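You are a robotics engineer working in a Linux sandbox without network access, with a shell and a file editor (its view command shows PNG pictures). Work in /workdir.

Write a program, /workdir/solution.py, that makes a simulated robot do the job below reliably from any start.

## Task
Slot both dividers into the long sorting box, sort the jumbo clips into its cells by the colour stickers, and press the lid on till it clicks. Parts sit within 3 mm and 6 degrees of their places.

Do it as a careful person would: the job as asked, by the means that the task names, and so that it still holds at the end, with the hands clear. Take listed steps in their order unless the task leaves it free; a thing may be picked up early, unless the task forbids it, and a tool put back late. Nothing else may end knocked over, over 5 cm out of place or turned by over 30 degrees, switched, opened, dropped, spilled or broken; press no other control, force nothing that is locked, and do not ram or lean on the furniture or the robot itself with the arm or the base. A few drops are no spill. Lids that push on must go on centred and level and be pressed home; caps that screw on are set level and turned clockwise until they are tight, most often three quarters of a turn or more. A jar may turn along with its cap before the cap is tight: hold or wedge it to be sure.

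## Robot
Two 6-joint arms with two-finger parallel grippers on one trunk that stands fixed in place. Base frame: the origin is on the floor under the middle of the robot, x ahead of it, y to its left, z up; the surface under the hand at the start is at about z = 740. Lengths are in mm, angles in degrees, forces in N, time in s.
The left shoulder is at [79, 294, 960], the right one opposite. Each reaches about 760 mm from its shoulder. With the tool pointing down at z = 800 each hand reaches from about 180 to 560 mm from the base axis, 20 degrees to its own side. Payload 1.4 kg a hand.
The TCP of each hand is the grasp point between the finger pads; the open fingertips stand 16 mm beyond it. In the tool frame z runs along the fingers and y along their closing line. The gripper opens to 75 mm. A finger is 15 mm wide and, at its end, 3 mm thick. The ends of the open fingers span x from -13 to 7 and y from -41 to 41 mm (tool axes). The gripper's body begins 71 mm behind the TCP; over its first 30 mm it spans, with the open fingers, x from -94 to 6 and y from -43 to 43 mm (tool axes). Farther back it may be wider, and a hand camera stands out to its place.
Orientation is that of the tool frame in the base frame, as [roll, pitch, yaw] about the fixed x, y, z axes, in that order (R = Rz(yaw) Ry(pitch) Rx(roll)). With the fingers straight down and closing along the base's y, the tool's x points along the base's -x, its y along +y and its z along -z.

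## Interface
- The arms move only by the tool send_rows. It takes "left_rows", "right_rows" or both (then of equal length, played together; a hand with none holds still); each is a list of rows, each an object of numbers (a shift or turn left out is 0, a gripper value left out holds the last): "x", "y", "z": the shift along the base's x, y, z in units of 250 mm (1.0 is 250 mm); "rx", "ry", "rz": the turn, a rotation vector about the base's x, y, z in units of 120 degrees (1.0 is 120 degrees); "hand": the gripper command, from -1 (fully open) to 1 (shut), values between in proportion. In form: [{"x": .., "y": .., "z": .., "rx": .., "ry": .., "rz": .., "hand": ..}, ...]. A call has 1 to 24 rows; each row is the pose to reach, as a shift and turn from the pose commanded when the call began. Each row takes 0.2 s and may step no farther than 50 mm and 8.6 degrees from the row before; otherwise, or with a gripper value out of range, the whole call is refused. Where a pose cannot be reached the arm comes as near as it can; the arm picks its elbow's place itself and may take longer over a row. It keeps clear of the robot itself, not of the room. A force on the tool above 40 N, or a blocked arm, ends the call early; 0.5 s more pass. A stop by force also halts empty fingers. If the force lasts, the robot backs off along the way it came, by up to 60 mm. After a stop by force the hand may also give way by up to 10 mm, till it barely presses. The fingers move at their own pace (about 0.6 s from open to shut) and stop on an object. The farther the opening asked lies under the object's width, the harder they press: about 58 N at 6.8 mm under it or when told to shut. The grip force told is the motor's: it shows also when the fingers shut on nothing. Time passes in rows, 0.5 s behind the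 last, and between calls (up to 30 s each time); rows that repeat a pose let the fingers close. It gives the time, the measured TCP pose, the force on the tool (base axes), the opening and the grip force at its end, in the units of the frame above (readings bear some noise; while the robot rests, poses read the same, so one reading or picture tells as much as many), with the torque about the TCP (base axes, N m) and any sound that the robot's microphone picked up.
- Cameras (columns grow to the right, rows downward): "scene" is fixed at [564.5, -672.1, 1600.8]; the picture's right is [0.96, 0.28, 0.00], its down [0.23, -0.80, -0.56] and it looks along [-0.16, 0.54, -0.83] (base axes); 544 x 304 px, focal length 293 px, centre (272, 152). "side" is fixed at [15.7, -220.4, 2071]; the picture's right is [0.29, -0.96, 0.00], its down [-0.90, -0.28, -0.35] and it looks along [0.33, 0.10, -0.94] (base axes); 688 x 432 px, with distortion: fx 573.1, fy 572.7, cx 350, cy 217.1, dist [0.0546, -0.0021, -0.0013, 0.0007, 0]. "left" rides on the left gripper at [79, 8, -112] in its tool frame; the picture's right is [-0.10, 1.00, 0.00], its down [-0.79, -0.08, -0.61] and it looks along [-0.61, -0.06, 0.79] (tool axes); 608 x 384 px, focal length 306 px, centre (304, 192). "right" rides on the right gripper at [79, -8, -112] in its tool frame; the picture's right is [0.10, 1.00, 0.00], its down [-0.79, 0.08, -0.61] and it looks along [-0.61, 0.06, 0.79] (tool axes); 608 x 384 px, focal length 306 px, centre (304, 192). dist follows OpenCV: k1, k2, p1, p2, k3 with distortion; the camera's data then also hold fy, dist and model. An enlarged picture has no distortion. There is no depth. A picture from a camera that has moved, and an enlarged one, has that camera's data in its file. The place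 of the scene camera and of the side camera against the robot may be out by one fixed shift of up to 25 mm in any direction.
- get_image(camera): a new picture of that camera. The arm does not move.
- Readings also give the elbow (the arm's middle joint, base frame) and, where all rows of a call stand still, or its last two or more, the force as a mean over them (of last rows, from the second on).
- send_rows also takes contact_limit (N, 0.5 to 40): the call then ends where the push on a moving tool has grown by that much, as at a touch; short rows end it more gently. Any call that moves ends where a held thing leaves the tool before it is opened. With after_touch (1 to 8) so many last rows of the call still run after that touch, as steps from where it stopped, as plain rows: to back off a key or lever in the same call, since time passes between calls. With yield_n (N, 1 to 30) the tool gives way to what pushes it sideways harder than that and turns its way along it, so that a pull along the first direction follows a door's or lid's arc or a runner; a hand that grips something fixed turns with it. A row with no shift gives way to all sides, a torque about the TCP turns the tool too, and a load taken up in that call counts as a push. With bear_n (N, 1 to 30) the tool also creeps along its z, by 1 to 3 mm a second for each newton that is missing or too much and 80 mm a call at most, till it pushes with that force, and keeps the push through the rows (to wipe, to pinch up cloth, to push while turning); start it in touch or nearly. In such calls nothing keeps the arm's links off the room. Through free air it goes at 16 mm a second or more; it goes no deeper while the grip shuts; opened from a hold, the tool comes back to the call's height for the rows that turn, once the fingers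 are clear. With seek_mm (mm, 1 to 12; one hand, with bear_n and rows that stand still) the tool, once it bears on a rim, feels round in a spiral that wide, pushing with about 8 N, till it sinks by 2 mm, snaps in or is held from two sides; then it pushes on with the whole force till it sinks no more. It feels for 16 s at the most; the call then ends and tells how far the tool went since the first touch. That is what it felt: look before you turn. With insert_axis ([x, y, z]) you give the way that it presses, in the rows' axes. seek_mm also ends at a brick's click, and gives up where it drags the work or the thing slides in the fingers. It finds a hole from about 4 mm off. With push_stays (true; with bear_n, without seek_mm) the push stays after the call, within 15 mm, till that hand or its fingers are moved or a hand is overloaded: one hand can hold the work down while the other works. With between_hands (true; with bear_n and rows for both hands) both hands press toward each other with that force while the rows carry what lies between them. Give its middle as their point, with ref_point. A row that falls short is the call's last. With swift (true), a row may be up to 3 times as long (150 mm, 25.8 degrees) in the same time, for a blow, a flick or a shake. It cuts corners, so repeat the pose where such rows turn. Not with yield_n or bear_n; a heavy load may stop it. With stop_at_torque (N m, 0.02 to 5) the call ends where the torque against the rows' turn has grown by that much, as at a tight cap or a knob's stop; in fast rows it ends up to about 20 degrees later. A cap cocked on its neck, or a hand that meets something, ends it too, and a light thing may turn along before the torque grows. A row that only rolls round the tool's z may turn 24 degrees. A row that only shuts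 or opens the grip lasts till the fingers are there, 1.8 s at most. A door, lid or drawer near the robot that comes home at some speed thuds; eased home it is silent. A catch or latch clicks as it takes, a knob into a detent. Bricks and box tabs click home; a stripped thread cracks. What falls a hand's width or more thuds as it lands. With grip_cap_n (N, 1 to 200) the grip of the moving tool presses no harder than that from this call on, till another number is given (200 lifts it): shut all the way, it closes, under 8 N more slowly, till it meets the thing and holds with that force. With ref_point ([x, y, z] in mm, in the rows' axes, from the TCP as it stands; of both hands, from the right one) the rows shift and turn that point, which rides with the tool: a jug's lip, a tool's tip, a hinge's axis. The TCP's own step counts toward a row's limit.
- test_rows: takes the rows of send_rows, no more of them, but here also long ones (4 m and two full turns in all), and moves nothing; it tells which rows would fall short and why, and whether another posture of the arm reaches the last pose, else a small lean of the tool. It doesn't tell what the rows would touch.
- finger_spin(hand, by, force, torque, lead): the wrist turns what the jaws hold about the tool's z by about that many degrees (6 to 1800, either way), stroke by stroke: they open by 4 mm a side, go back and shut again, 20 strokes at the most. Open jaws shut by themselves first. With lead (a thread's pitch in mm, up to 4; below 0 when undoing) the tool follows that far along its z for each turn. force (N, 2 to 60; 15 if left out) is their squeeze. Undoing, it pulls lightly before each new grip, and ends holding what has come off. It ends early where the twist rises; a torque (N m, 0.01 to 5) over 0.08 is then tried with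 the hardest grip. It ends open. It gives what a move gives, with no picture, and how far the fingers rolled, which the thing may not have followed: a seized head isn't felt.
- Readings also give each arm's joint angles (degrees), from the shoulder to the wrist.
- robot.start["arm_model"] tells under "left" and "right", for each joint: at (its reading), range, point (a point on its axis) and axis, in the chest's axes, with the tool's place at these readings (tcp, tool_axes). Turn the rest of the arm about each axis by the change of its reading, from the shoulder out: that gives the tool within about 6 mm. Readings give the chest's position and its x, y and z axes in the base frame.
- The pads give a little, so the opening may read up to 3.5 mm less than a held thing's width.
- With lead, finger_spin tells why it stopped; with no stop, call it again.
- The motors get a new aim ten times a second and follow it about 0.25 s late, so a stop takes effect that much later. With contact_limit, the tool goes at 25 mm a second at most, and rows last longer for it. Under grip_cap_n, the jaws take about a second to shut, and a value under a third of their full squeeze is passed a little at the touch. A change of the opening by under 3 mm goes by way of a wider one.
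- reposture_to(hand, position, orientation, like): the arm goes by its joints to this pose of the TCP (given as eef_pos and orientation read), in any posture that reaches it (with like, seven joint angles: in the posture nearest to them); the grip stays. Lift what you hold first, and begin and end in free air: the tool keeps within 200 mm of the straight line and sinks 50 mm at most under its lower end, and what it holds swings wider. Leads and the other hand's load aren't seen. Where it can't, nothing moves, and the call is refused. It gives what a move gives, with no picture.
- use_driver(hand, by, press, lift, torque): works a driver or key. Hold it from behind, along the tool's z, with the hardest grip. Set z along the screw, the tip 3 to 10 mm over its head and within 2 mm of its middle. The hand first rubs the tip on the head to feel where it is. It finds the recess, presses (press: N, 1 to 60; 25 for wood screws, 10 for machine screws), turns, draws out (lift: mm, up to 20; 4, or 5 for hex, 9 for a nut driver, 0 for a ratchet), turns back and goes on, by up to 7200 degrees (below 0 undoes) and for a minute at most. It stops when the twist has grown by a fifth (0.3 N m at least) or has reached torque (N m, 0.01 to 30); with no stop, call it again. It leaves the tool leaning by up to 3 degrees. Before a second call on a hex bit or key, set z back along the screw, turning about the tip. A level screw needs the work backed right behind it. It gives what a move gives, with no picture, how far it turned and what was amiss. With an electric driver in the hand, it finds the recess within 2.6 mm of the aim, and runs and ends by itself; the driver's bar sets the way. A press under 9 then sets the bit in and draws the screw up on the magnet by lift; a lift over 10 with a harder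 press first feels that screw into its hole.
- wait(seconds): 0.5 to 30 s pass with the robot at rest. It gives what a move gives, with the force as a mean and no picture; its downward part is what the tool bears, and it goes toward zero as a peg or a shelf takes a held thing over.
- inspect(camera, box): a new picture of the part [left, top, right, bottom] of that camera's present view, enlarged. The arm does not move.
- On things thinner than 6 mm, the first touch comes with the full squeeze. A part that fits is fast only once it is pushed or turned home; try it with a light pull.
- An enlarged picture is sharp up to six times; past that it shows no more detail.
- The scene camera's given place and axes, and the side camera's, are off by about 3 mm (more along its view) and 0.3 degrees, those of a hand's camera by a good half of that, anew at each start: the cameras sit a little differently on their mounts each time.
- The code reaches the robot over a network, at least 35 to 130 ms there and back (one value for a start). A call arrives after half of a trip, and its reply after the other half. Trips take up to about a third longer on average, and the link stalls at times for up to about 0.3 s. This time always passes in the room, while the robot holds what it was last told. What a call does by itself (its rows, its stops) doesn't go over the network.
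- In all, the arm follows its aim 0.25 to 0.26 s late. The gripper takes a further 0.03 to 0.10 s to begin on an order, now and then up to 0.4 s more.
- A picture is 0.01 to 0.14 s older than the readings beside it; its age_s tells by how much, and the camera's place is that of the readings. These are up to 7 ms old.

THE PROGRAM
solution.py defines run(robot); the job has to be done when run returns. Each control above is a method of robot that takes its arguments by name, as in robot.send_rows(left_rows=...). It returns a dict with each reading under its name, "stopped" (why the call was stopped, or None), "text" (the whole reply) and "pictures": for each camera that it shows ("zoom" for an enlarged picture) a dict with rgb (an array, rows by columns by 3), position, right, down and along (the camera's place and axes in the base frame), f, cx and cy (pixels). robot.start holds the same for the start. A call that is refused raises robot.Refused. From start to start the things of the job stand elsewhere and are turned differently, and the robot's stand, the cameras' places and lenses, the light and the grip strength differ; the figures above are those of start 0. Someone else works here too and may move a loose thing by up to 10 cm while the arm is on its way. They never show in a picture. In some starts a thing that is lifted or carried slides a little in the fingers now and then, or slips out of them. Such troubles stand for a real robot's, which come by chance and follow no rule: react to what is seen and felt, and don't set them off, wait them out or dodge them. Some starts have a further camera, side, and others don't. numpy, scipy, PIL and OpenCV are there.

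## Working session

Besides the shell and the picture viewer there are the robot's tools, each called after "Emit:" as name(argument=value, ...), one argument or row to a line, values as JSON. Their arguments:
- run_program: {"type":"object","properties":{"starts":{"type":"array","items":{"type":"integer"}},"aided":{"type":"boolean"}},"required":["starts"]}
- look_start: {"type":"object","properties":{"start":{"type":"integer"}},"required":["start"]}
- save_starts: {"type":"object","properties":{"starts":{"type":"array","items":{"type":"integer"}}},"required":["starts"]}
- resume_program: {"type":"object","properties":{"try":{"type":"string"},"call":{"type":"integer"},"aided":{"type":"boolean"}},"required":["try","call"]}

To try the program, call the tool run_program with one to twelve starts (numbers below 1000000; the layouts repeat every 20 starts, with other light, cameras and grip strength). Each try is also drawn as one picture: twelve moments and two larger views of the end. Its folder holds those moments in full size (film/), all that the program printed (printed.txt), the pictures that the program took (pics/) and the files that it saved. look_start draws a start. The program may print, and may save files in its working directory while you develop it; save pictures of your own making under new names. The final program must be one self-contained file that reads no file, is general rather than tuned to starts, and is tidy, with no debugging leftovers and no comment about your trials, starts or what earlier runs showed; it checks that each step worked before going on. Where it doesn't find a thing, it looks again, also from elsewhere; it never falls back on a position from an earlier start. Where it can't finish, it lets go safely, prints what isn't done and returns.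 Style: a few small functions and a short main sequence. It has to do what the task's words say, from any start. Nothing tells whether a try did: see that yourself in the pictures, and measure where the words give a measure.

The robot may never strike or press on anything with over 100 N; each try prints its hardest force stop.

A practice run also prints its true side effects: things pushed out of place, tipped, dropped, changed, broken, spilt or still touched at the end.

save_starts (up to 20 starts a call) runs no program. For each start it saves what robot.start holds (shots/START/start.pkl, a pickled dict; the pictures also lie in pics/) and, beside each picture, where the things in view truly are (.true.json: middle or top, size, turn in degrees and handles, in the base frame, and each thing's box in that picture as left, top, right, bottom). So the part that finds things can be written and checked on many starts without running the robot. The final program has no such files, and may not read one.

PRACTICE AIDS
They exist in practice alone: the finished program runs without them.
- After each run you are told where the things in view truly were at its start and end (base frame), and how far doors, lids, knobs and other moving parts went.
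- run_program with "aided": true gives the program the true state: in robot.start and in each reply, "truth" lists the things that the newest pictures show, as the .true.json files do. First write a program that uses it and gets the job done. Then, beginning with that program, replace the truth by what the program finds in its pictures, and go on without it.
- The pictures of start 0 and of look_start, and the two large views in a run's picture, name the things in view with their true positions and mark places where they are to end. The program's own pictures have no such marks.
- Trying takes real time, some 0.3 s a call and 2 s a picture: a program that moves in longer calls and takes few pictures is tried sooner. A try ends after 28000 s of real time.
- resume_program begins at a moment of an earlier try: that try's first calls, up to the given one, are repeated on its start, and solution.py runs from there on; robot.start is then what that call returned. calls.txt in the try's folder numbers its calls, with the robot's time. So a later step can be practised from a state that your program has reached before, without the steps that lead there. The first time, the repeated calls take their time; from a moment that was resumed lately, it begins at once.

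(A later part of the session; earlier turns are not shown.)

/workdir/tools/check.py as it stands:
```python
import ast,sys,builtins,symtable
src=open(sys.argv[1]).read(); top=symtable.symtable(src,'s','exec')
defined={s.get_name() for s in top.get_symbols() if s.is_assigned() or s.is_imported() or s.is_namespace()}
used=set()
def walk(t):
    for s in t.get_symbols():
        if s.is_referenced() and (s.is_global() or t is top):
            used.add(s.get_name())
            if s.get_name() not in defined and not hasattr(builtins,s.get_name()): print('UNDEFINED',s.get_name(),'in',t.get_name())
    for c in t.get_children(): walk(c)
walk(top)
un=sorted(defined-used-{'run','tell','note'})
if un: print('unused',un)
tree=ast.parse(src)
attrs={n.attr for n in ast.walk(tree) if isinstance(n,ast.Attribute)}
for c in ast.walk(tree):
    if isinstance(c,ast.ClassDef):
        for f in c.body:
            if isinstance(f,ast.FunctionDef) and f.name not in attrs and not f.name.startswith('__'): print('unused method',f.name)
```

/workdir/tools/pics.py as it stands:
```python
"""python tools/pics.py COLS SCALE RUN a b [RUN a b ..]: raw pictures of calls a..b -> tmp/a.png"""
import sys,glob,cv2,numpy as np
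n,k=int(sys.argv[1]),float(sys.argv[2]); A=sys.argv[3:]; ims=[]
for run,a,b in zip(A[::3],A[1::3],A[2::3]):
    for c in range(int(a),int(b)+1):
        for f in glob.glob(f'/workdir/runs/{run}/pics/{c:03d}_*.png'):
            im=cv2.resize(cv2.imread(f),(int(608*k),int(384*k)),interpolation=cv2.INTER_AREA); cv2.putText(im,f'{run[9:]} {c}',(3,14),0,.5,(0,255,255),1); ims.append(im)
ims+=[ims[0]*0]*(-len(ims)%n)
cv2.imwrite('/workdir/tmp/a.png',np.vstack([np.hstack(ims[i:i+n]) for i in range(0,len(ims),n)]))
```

View /workdir/tmp/sheet401.png

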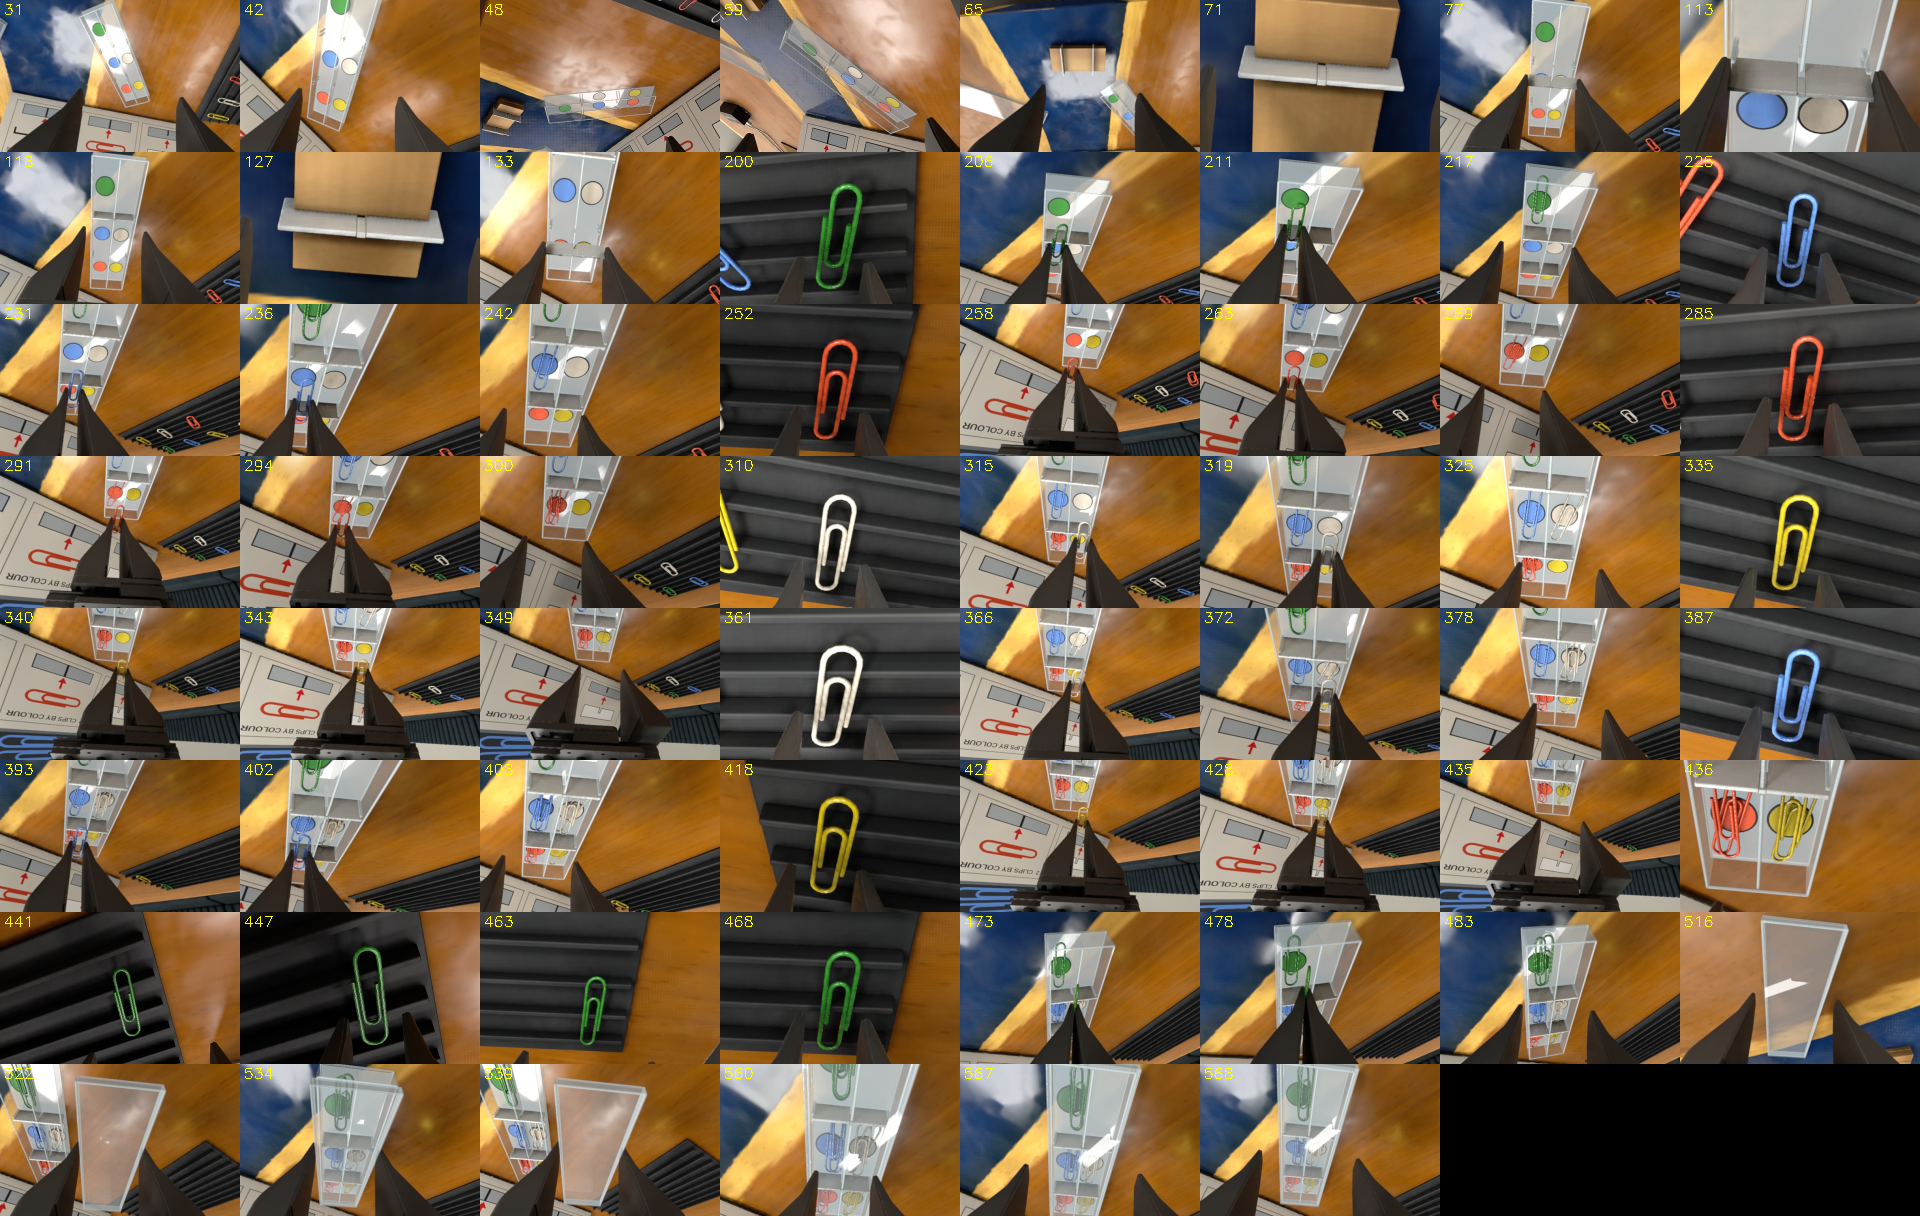

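View /workdir/tmp/sheet403.png

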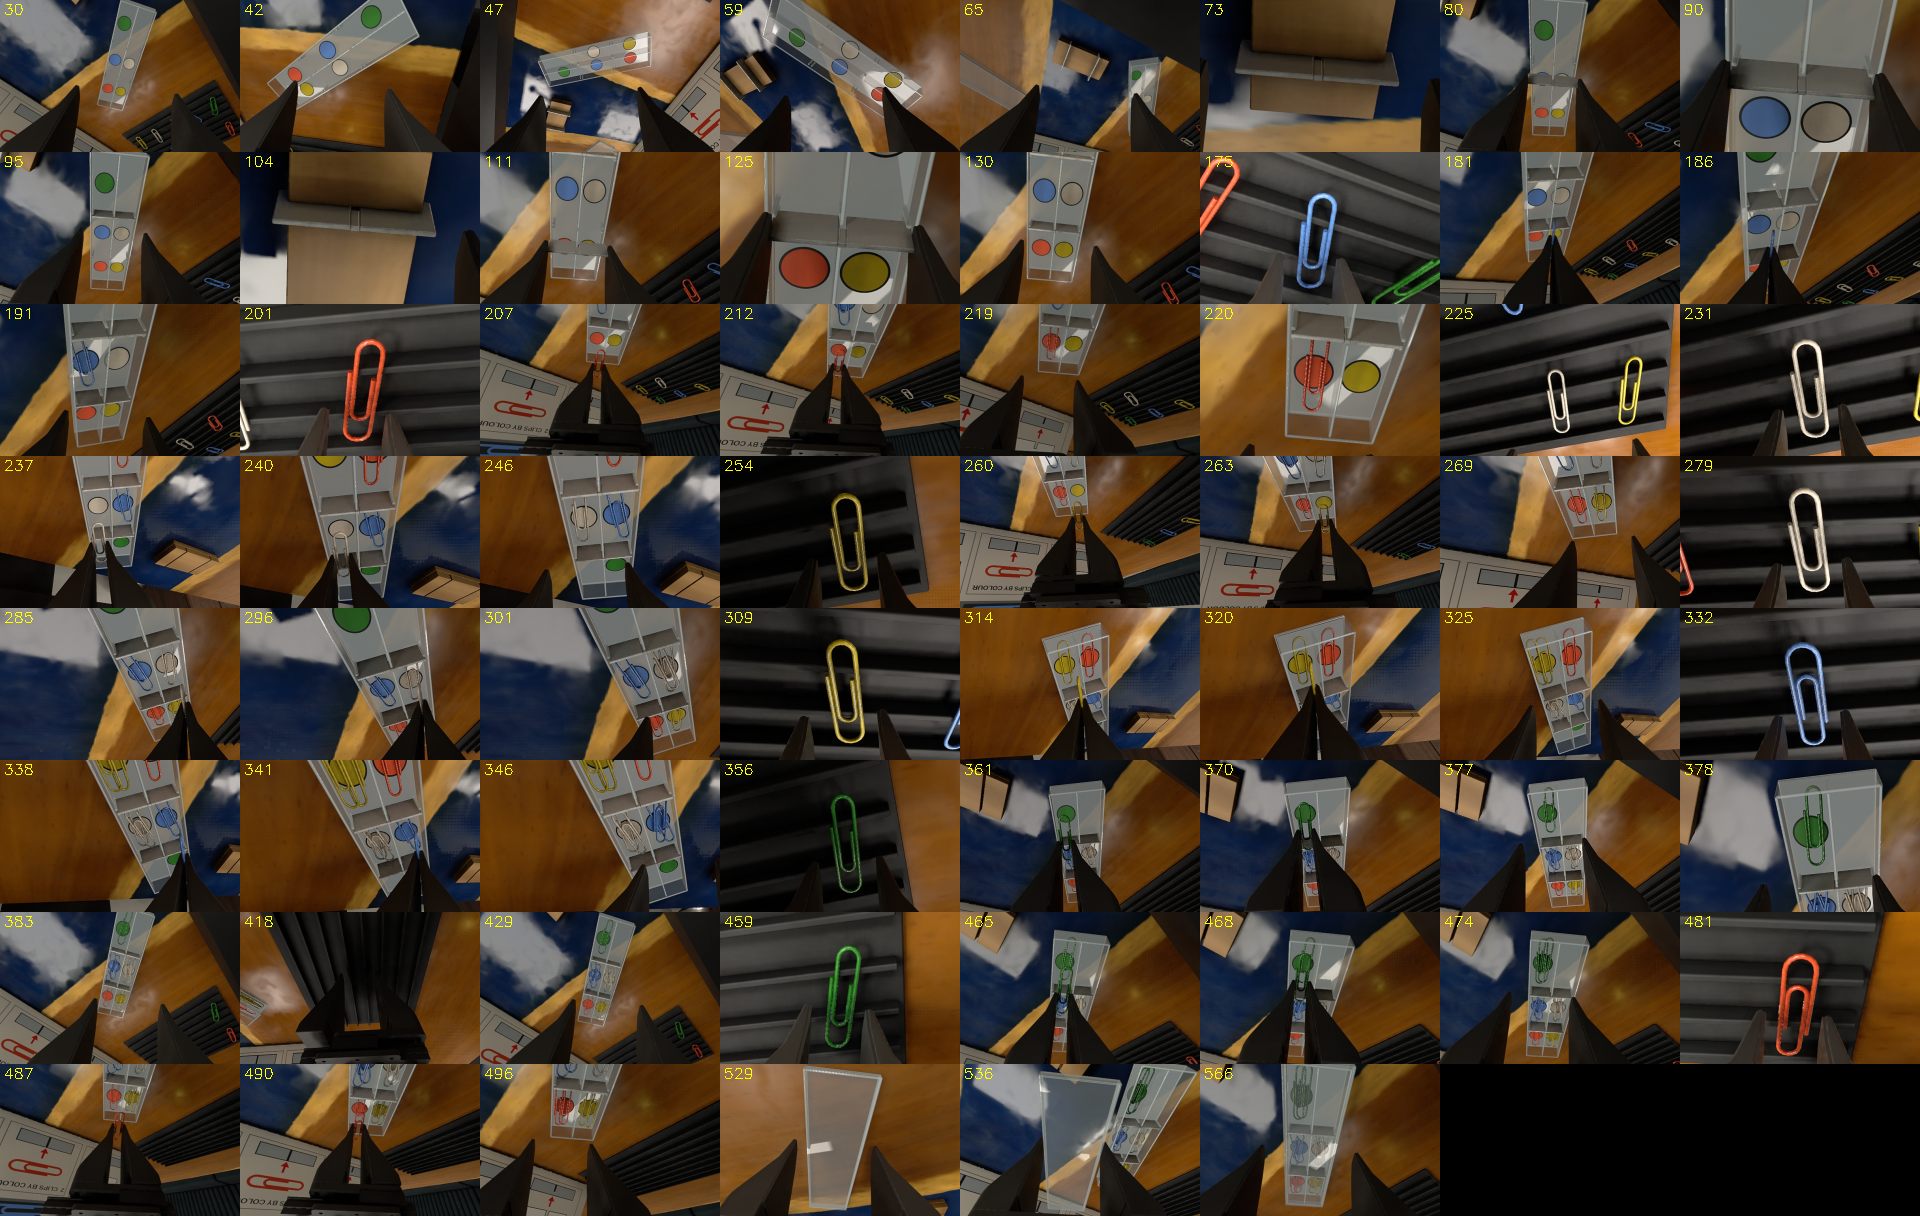

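View /workdir/tmp/sheet405.png

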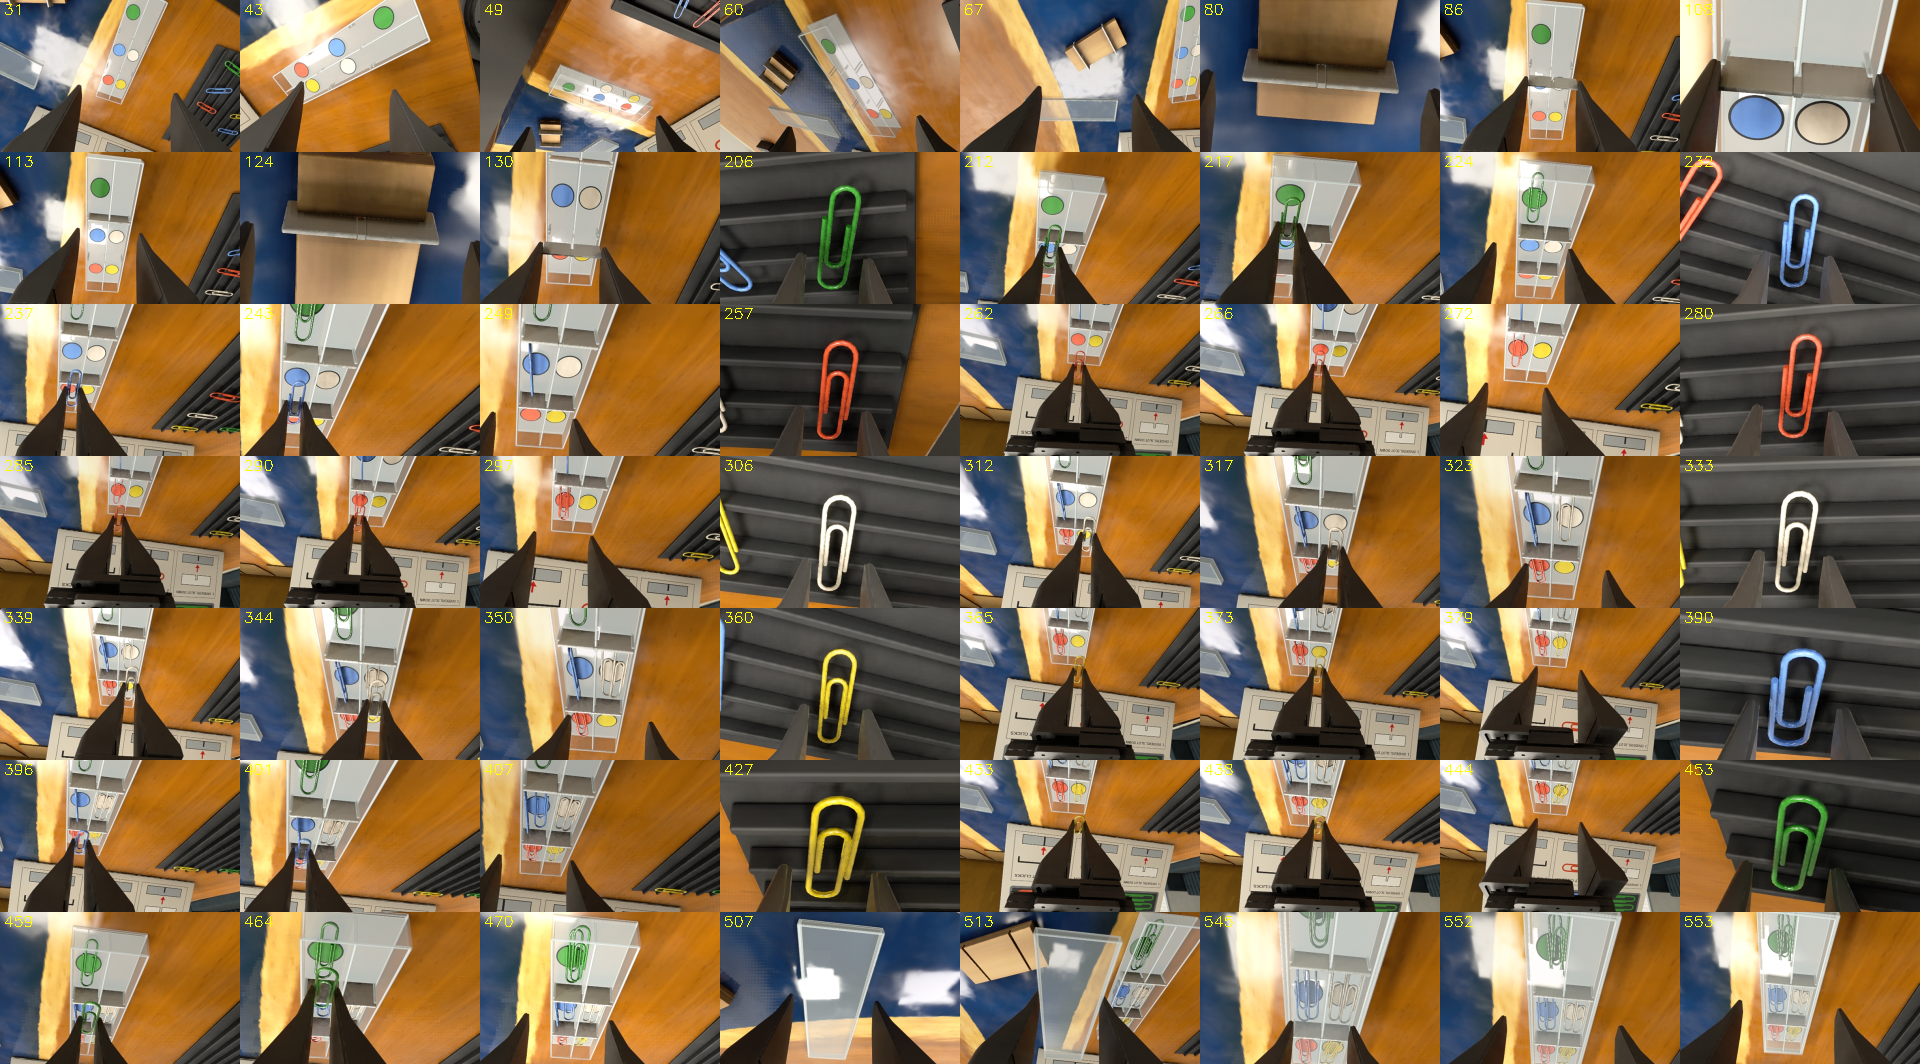

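View /workdir/tmp/sheet409.png

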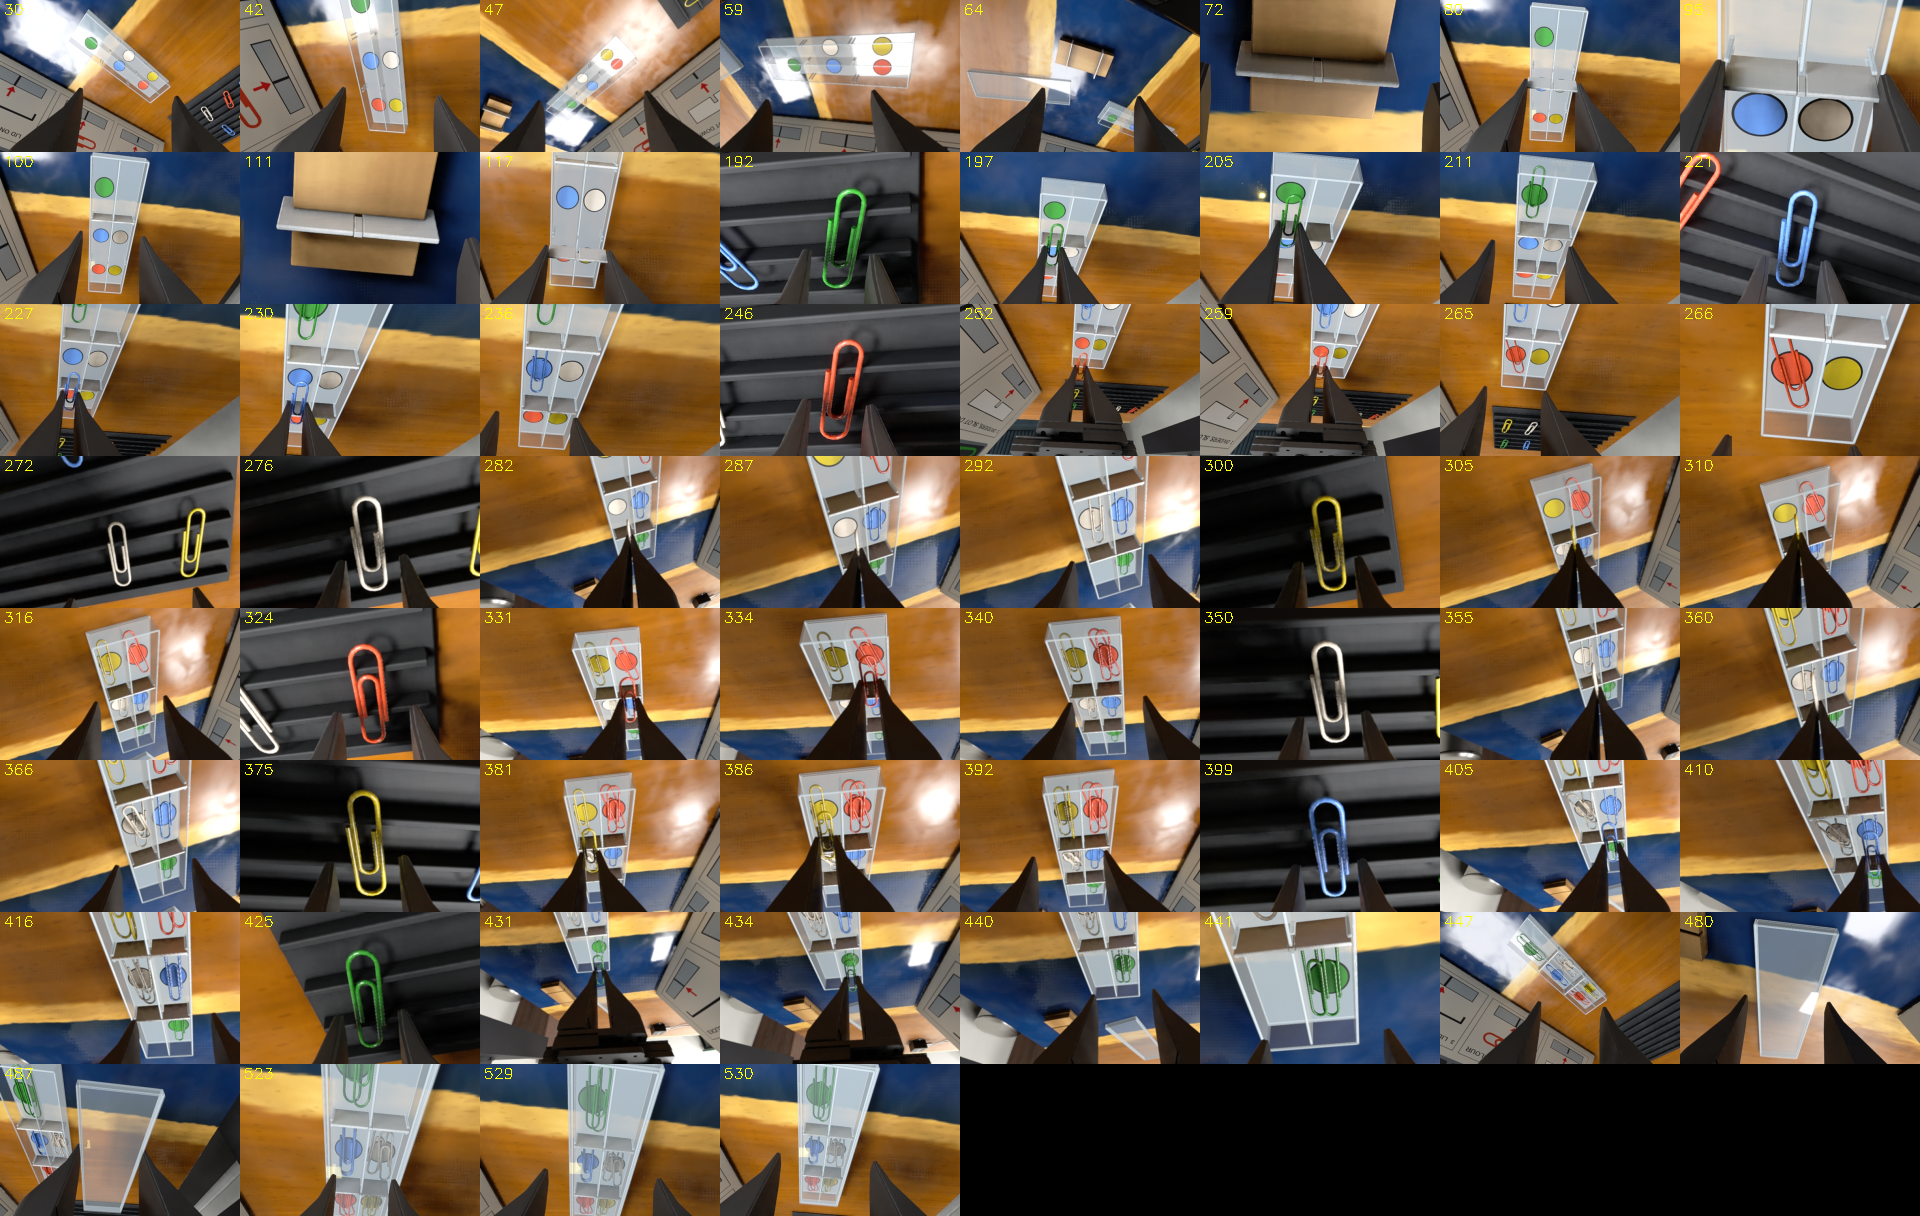

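View /workdir/tmp/sheet414.png

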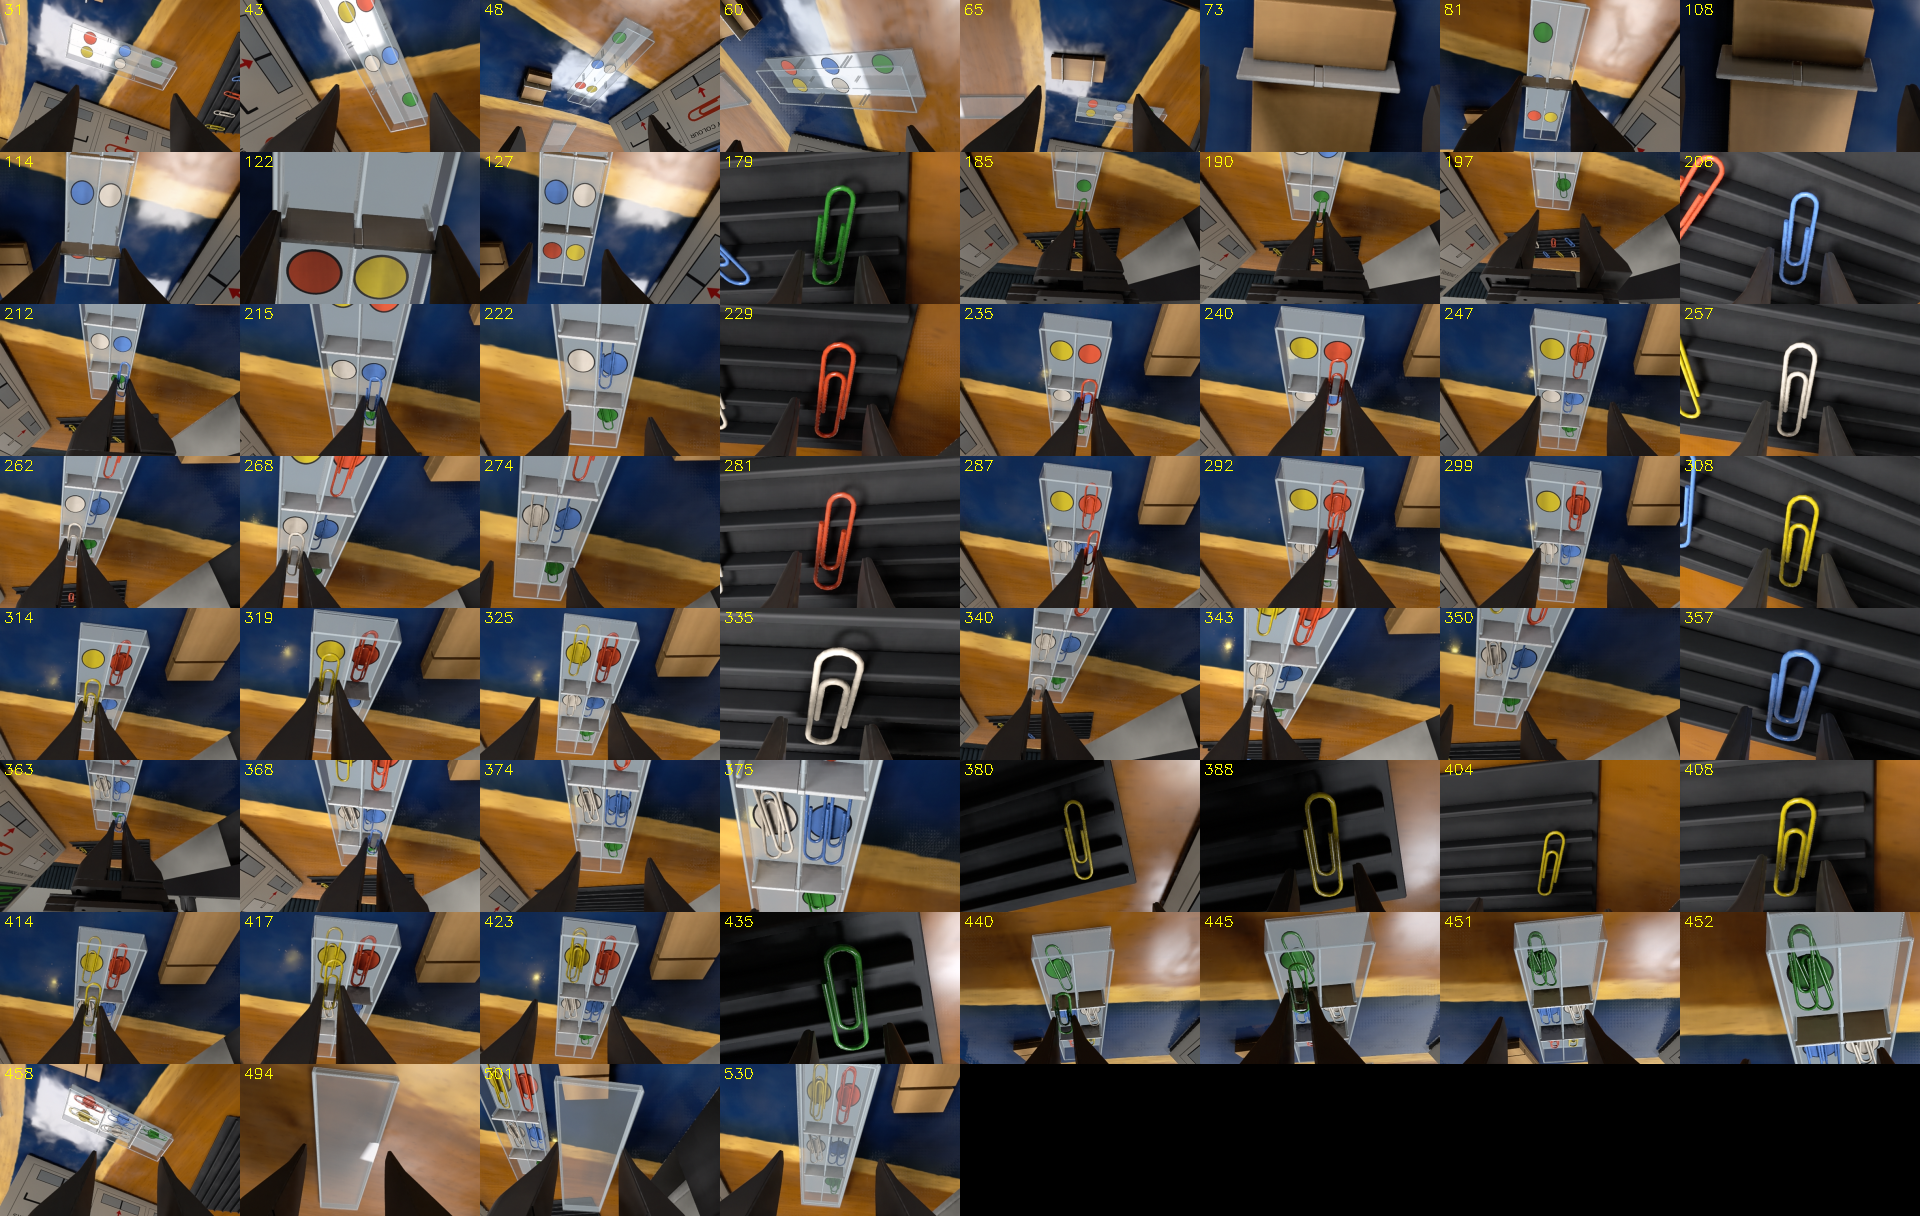

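View /workdir/tmp/sheet417.png

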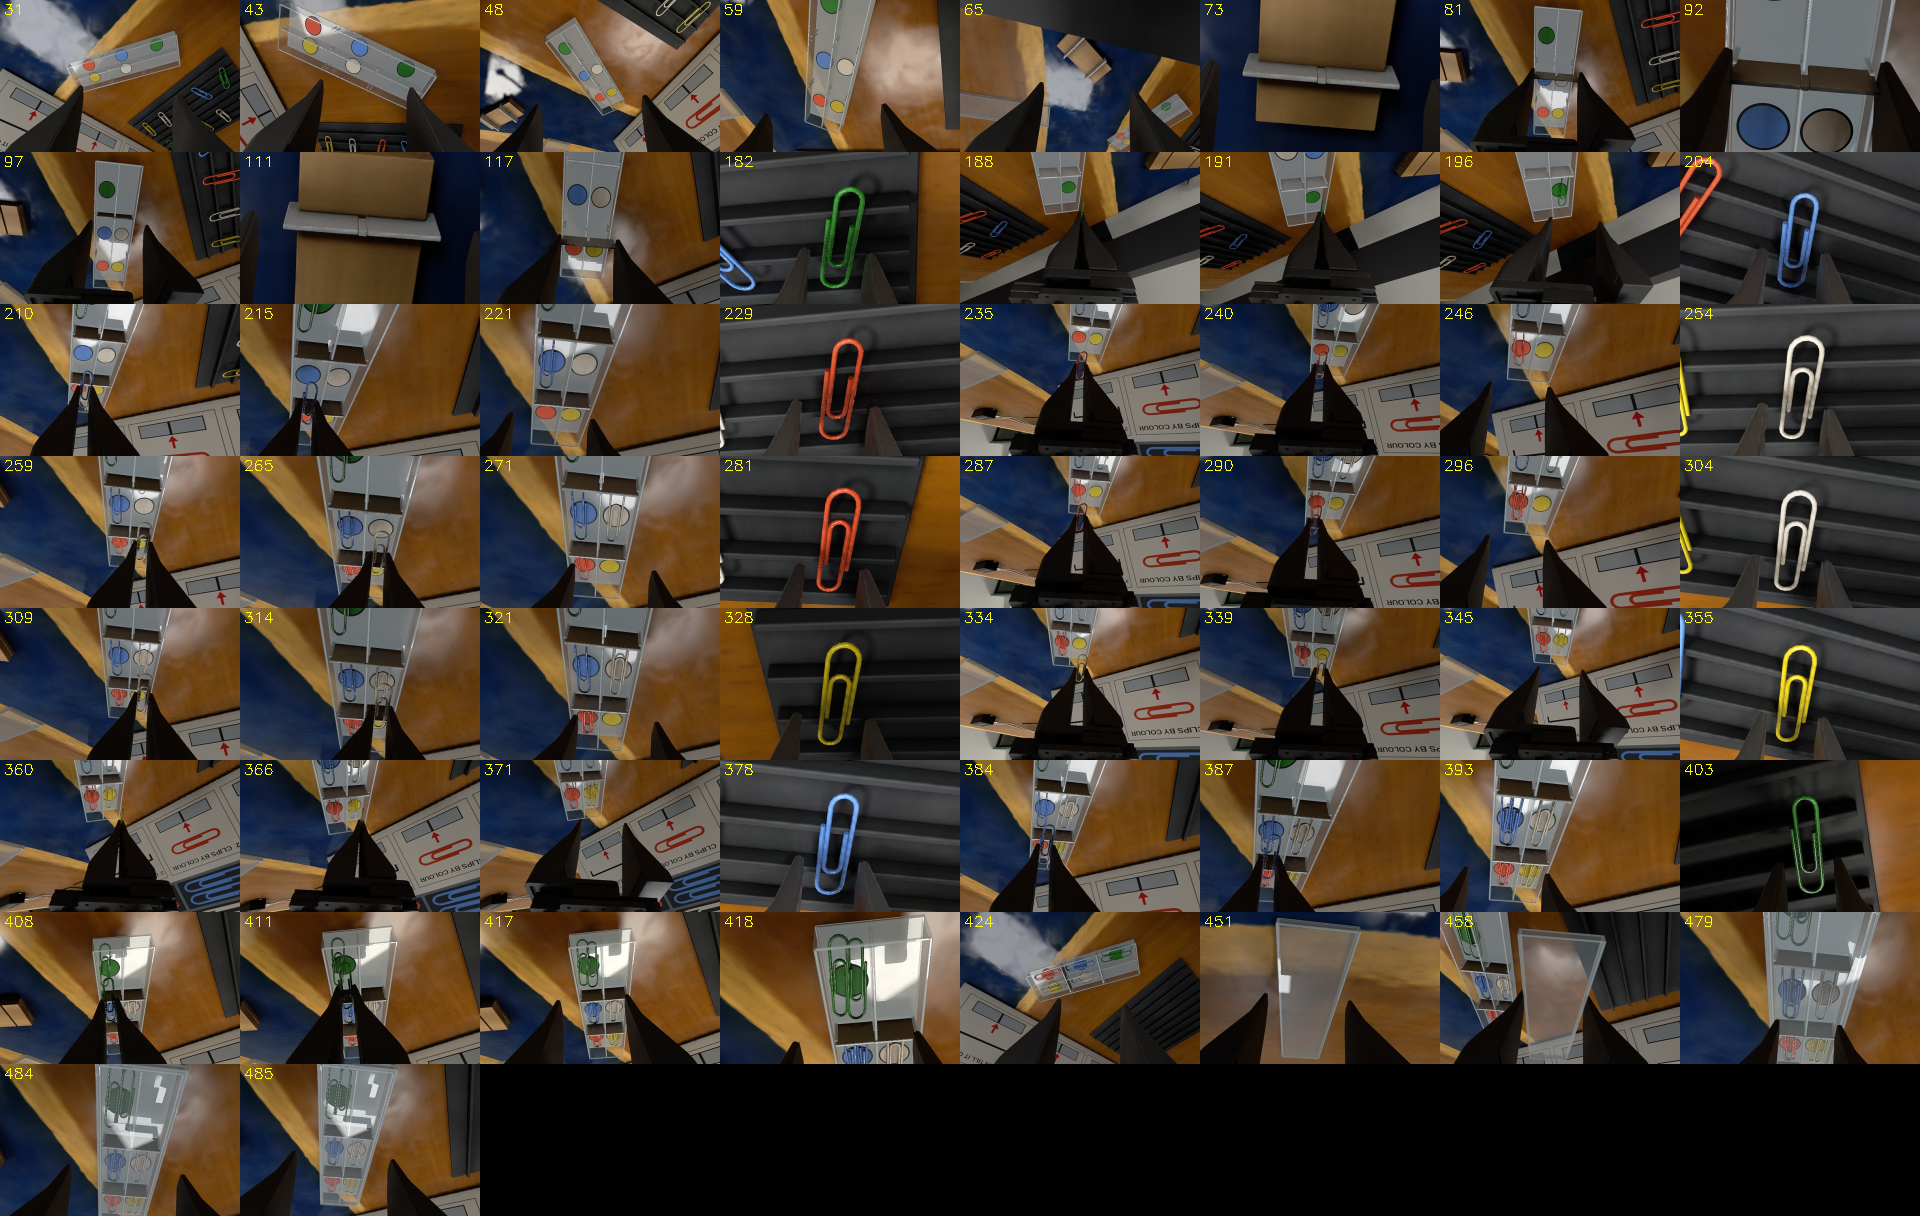

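View /workdir/tmp/sheet419.png

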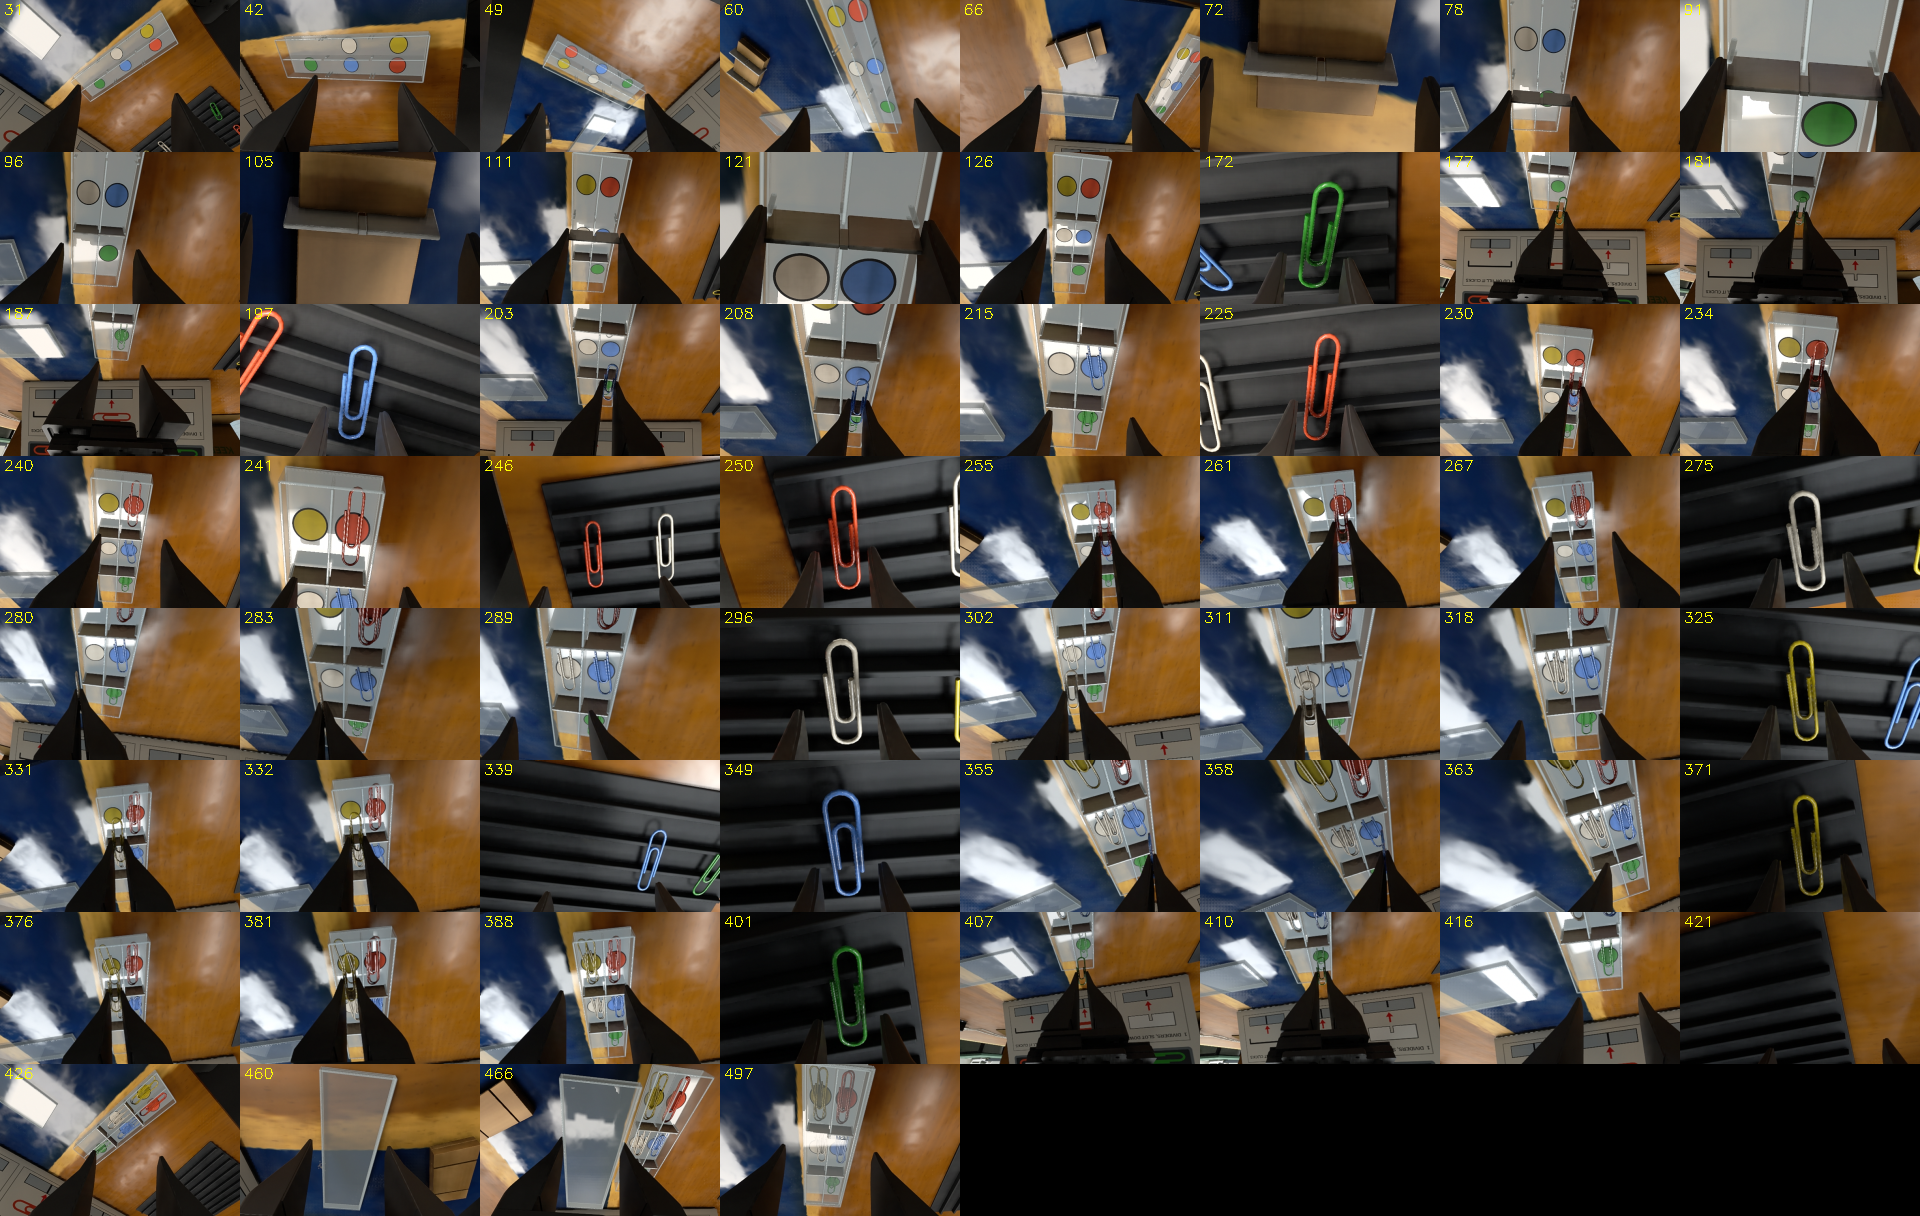

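```bash
cd /workdir && rm -f tmp/a.png; python tools/pics.py 3 1 050_start419 331 341 050_start419 389 389 050_start405 408 408 050_start405 543 545 ; sed -n 290,304p runs/050_start419/calls.txt; python tools/check.py 2>&1 | tail -5; cmp solution.py runs/050_start419/solution.py && echo identical
```

```text
290 348.9 s send_rows
291 350.5 s send_rows
292 353.2 s send_rows
293 353.3 s inspect
294 353.4 s inspect
295 354.7 s send_rows
296 355.7 s send_rows
297 356.7 s send_rows
298 357.6 s send_rows
299 358.6 s send_rows
300 361.4 s send_rows
301 361.5 s inspect
302 363.0 s inspect
303 363.1 s inspect
304 364.7 s send_rows
Traceback (most recent call last):
  File "/workdir/tools/check.py", line 2, in <module>
    src=open(sys.argv[1]).read(); top=symtable.symtable(src,'s','exec')
             ~~~~~~~~^^^
IndexError: list index out of range
identical
```

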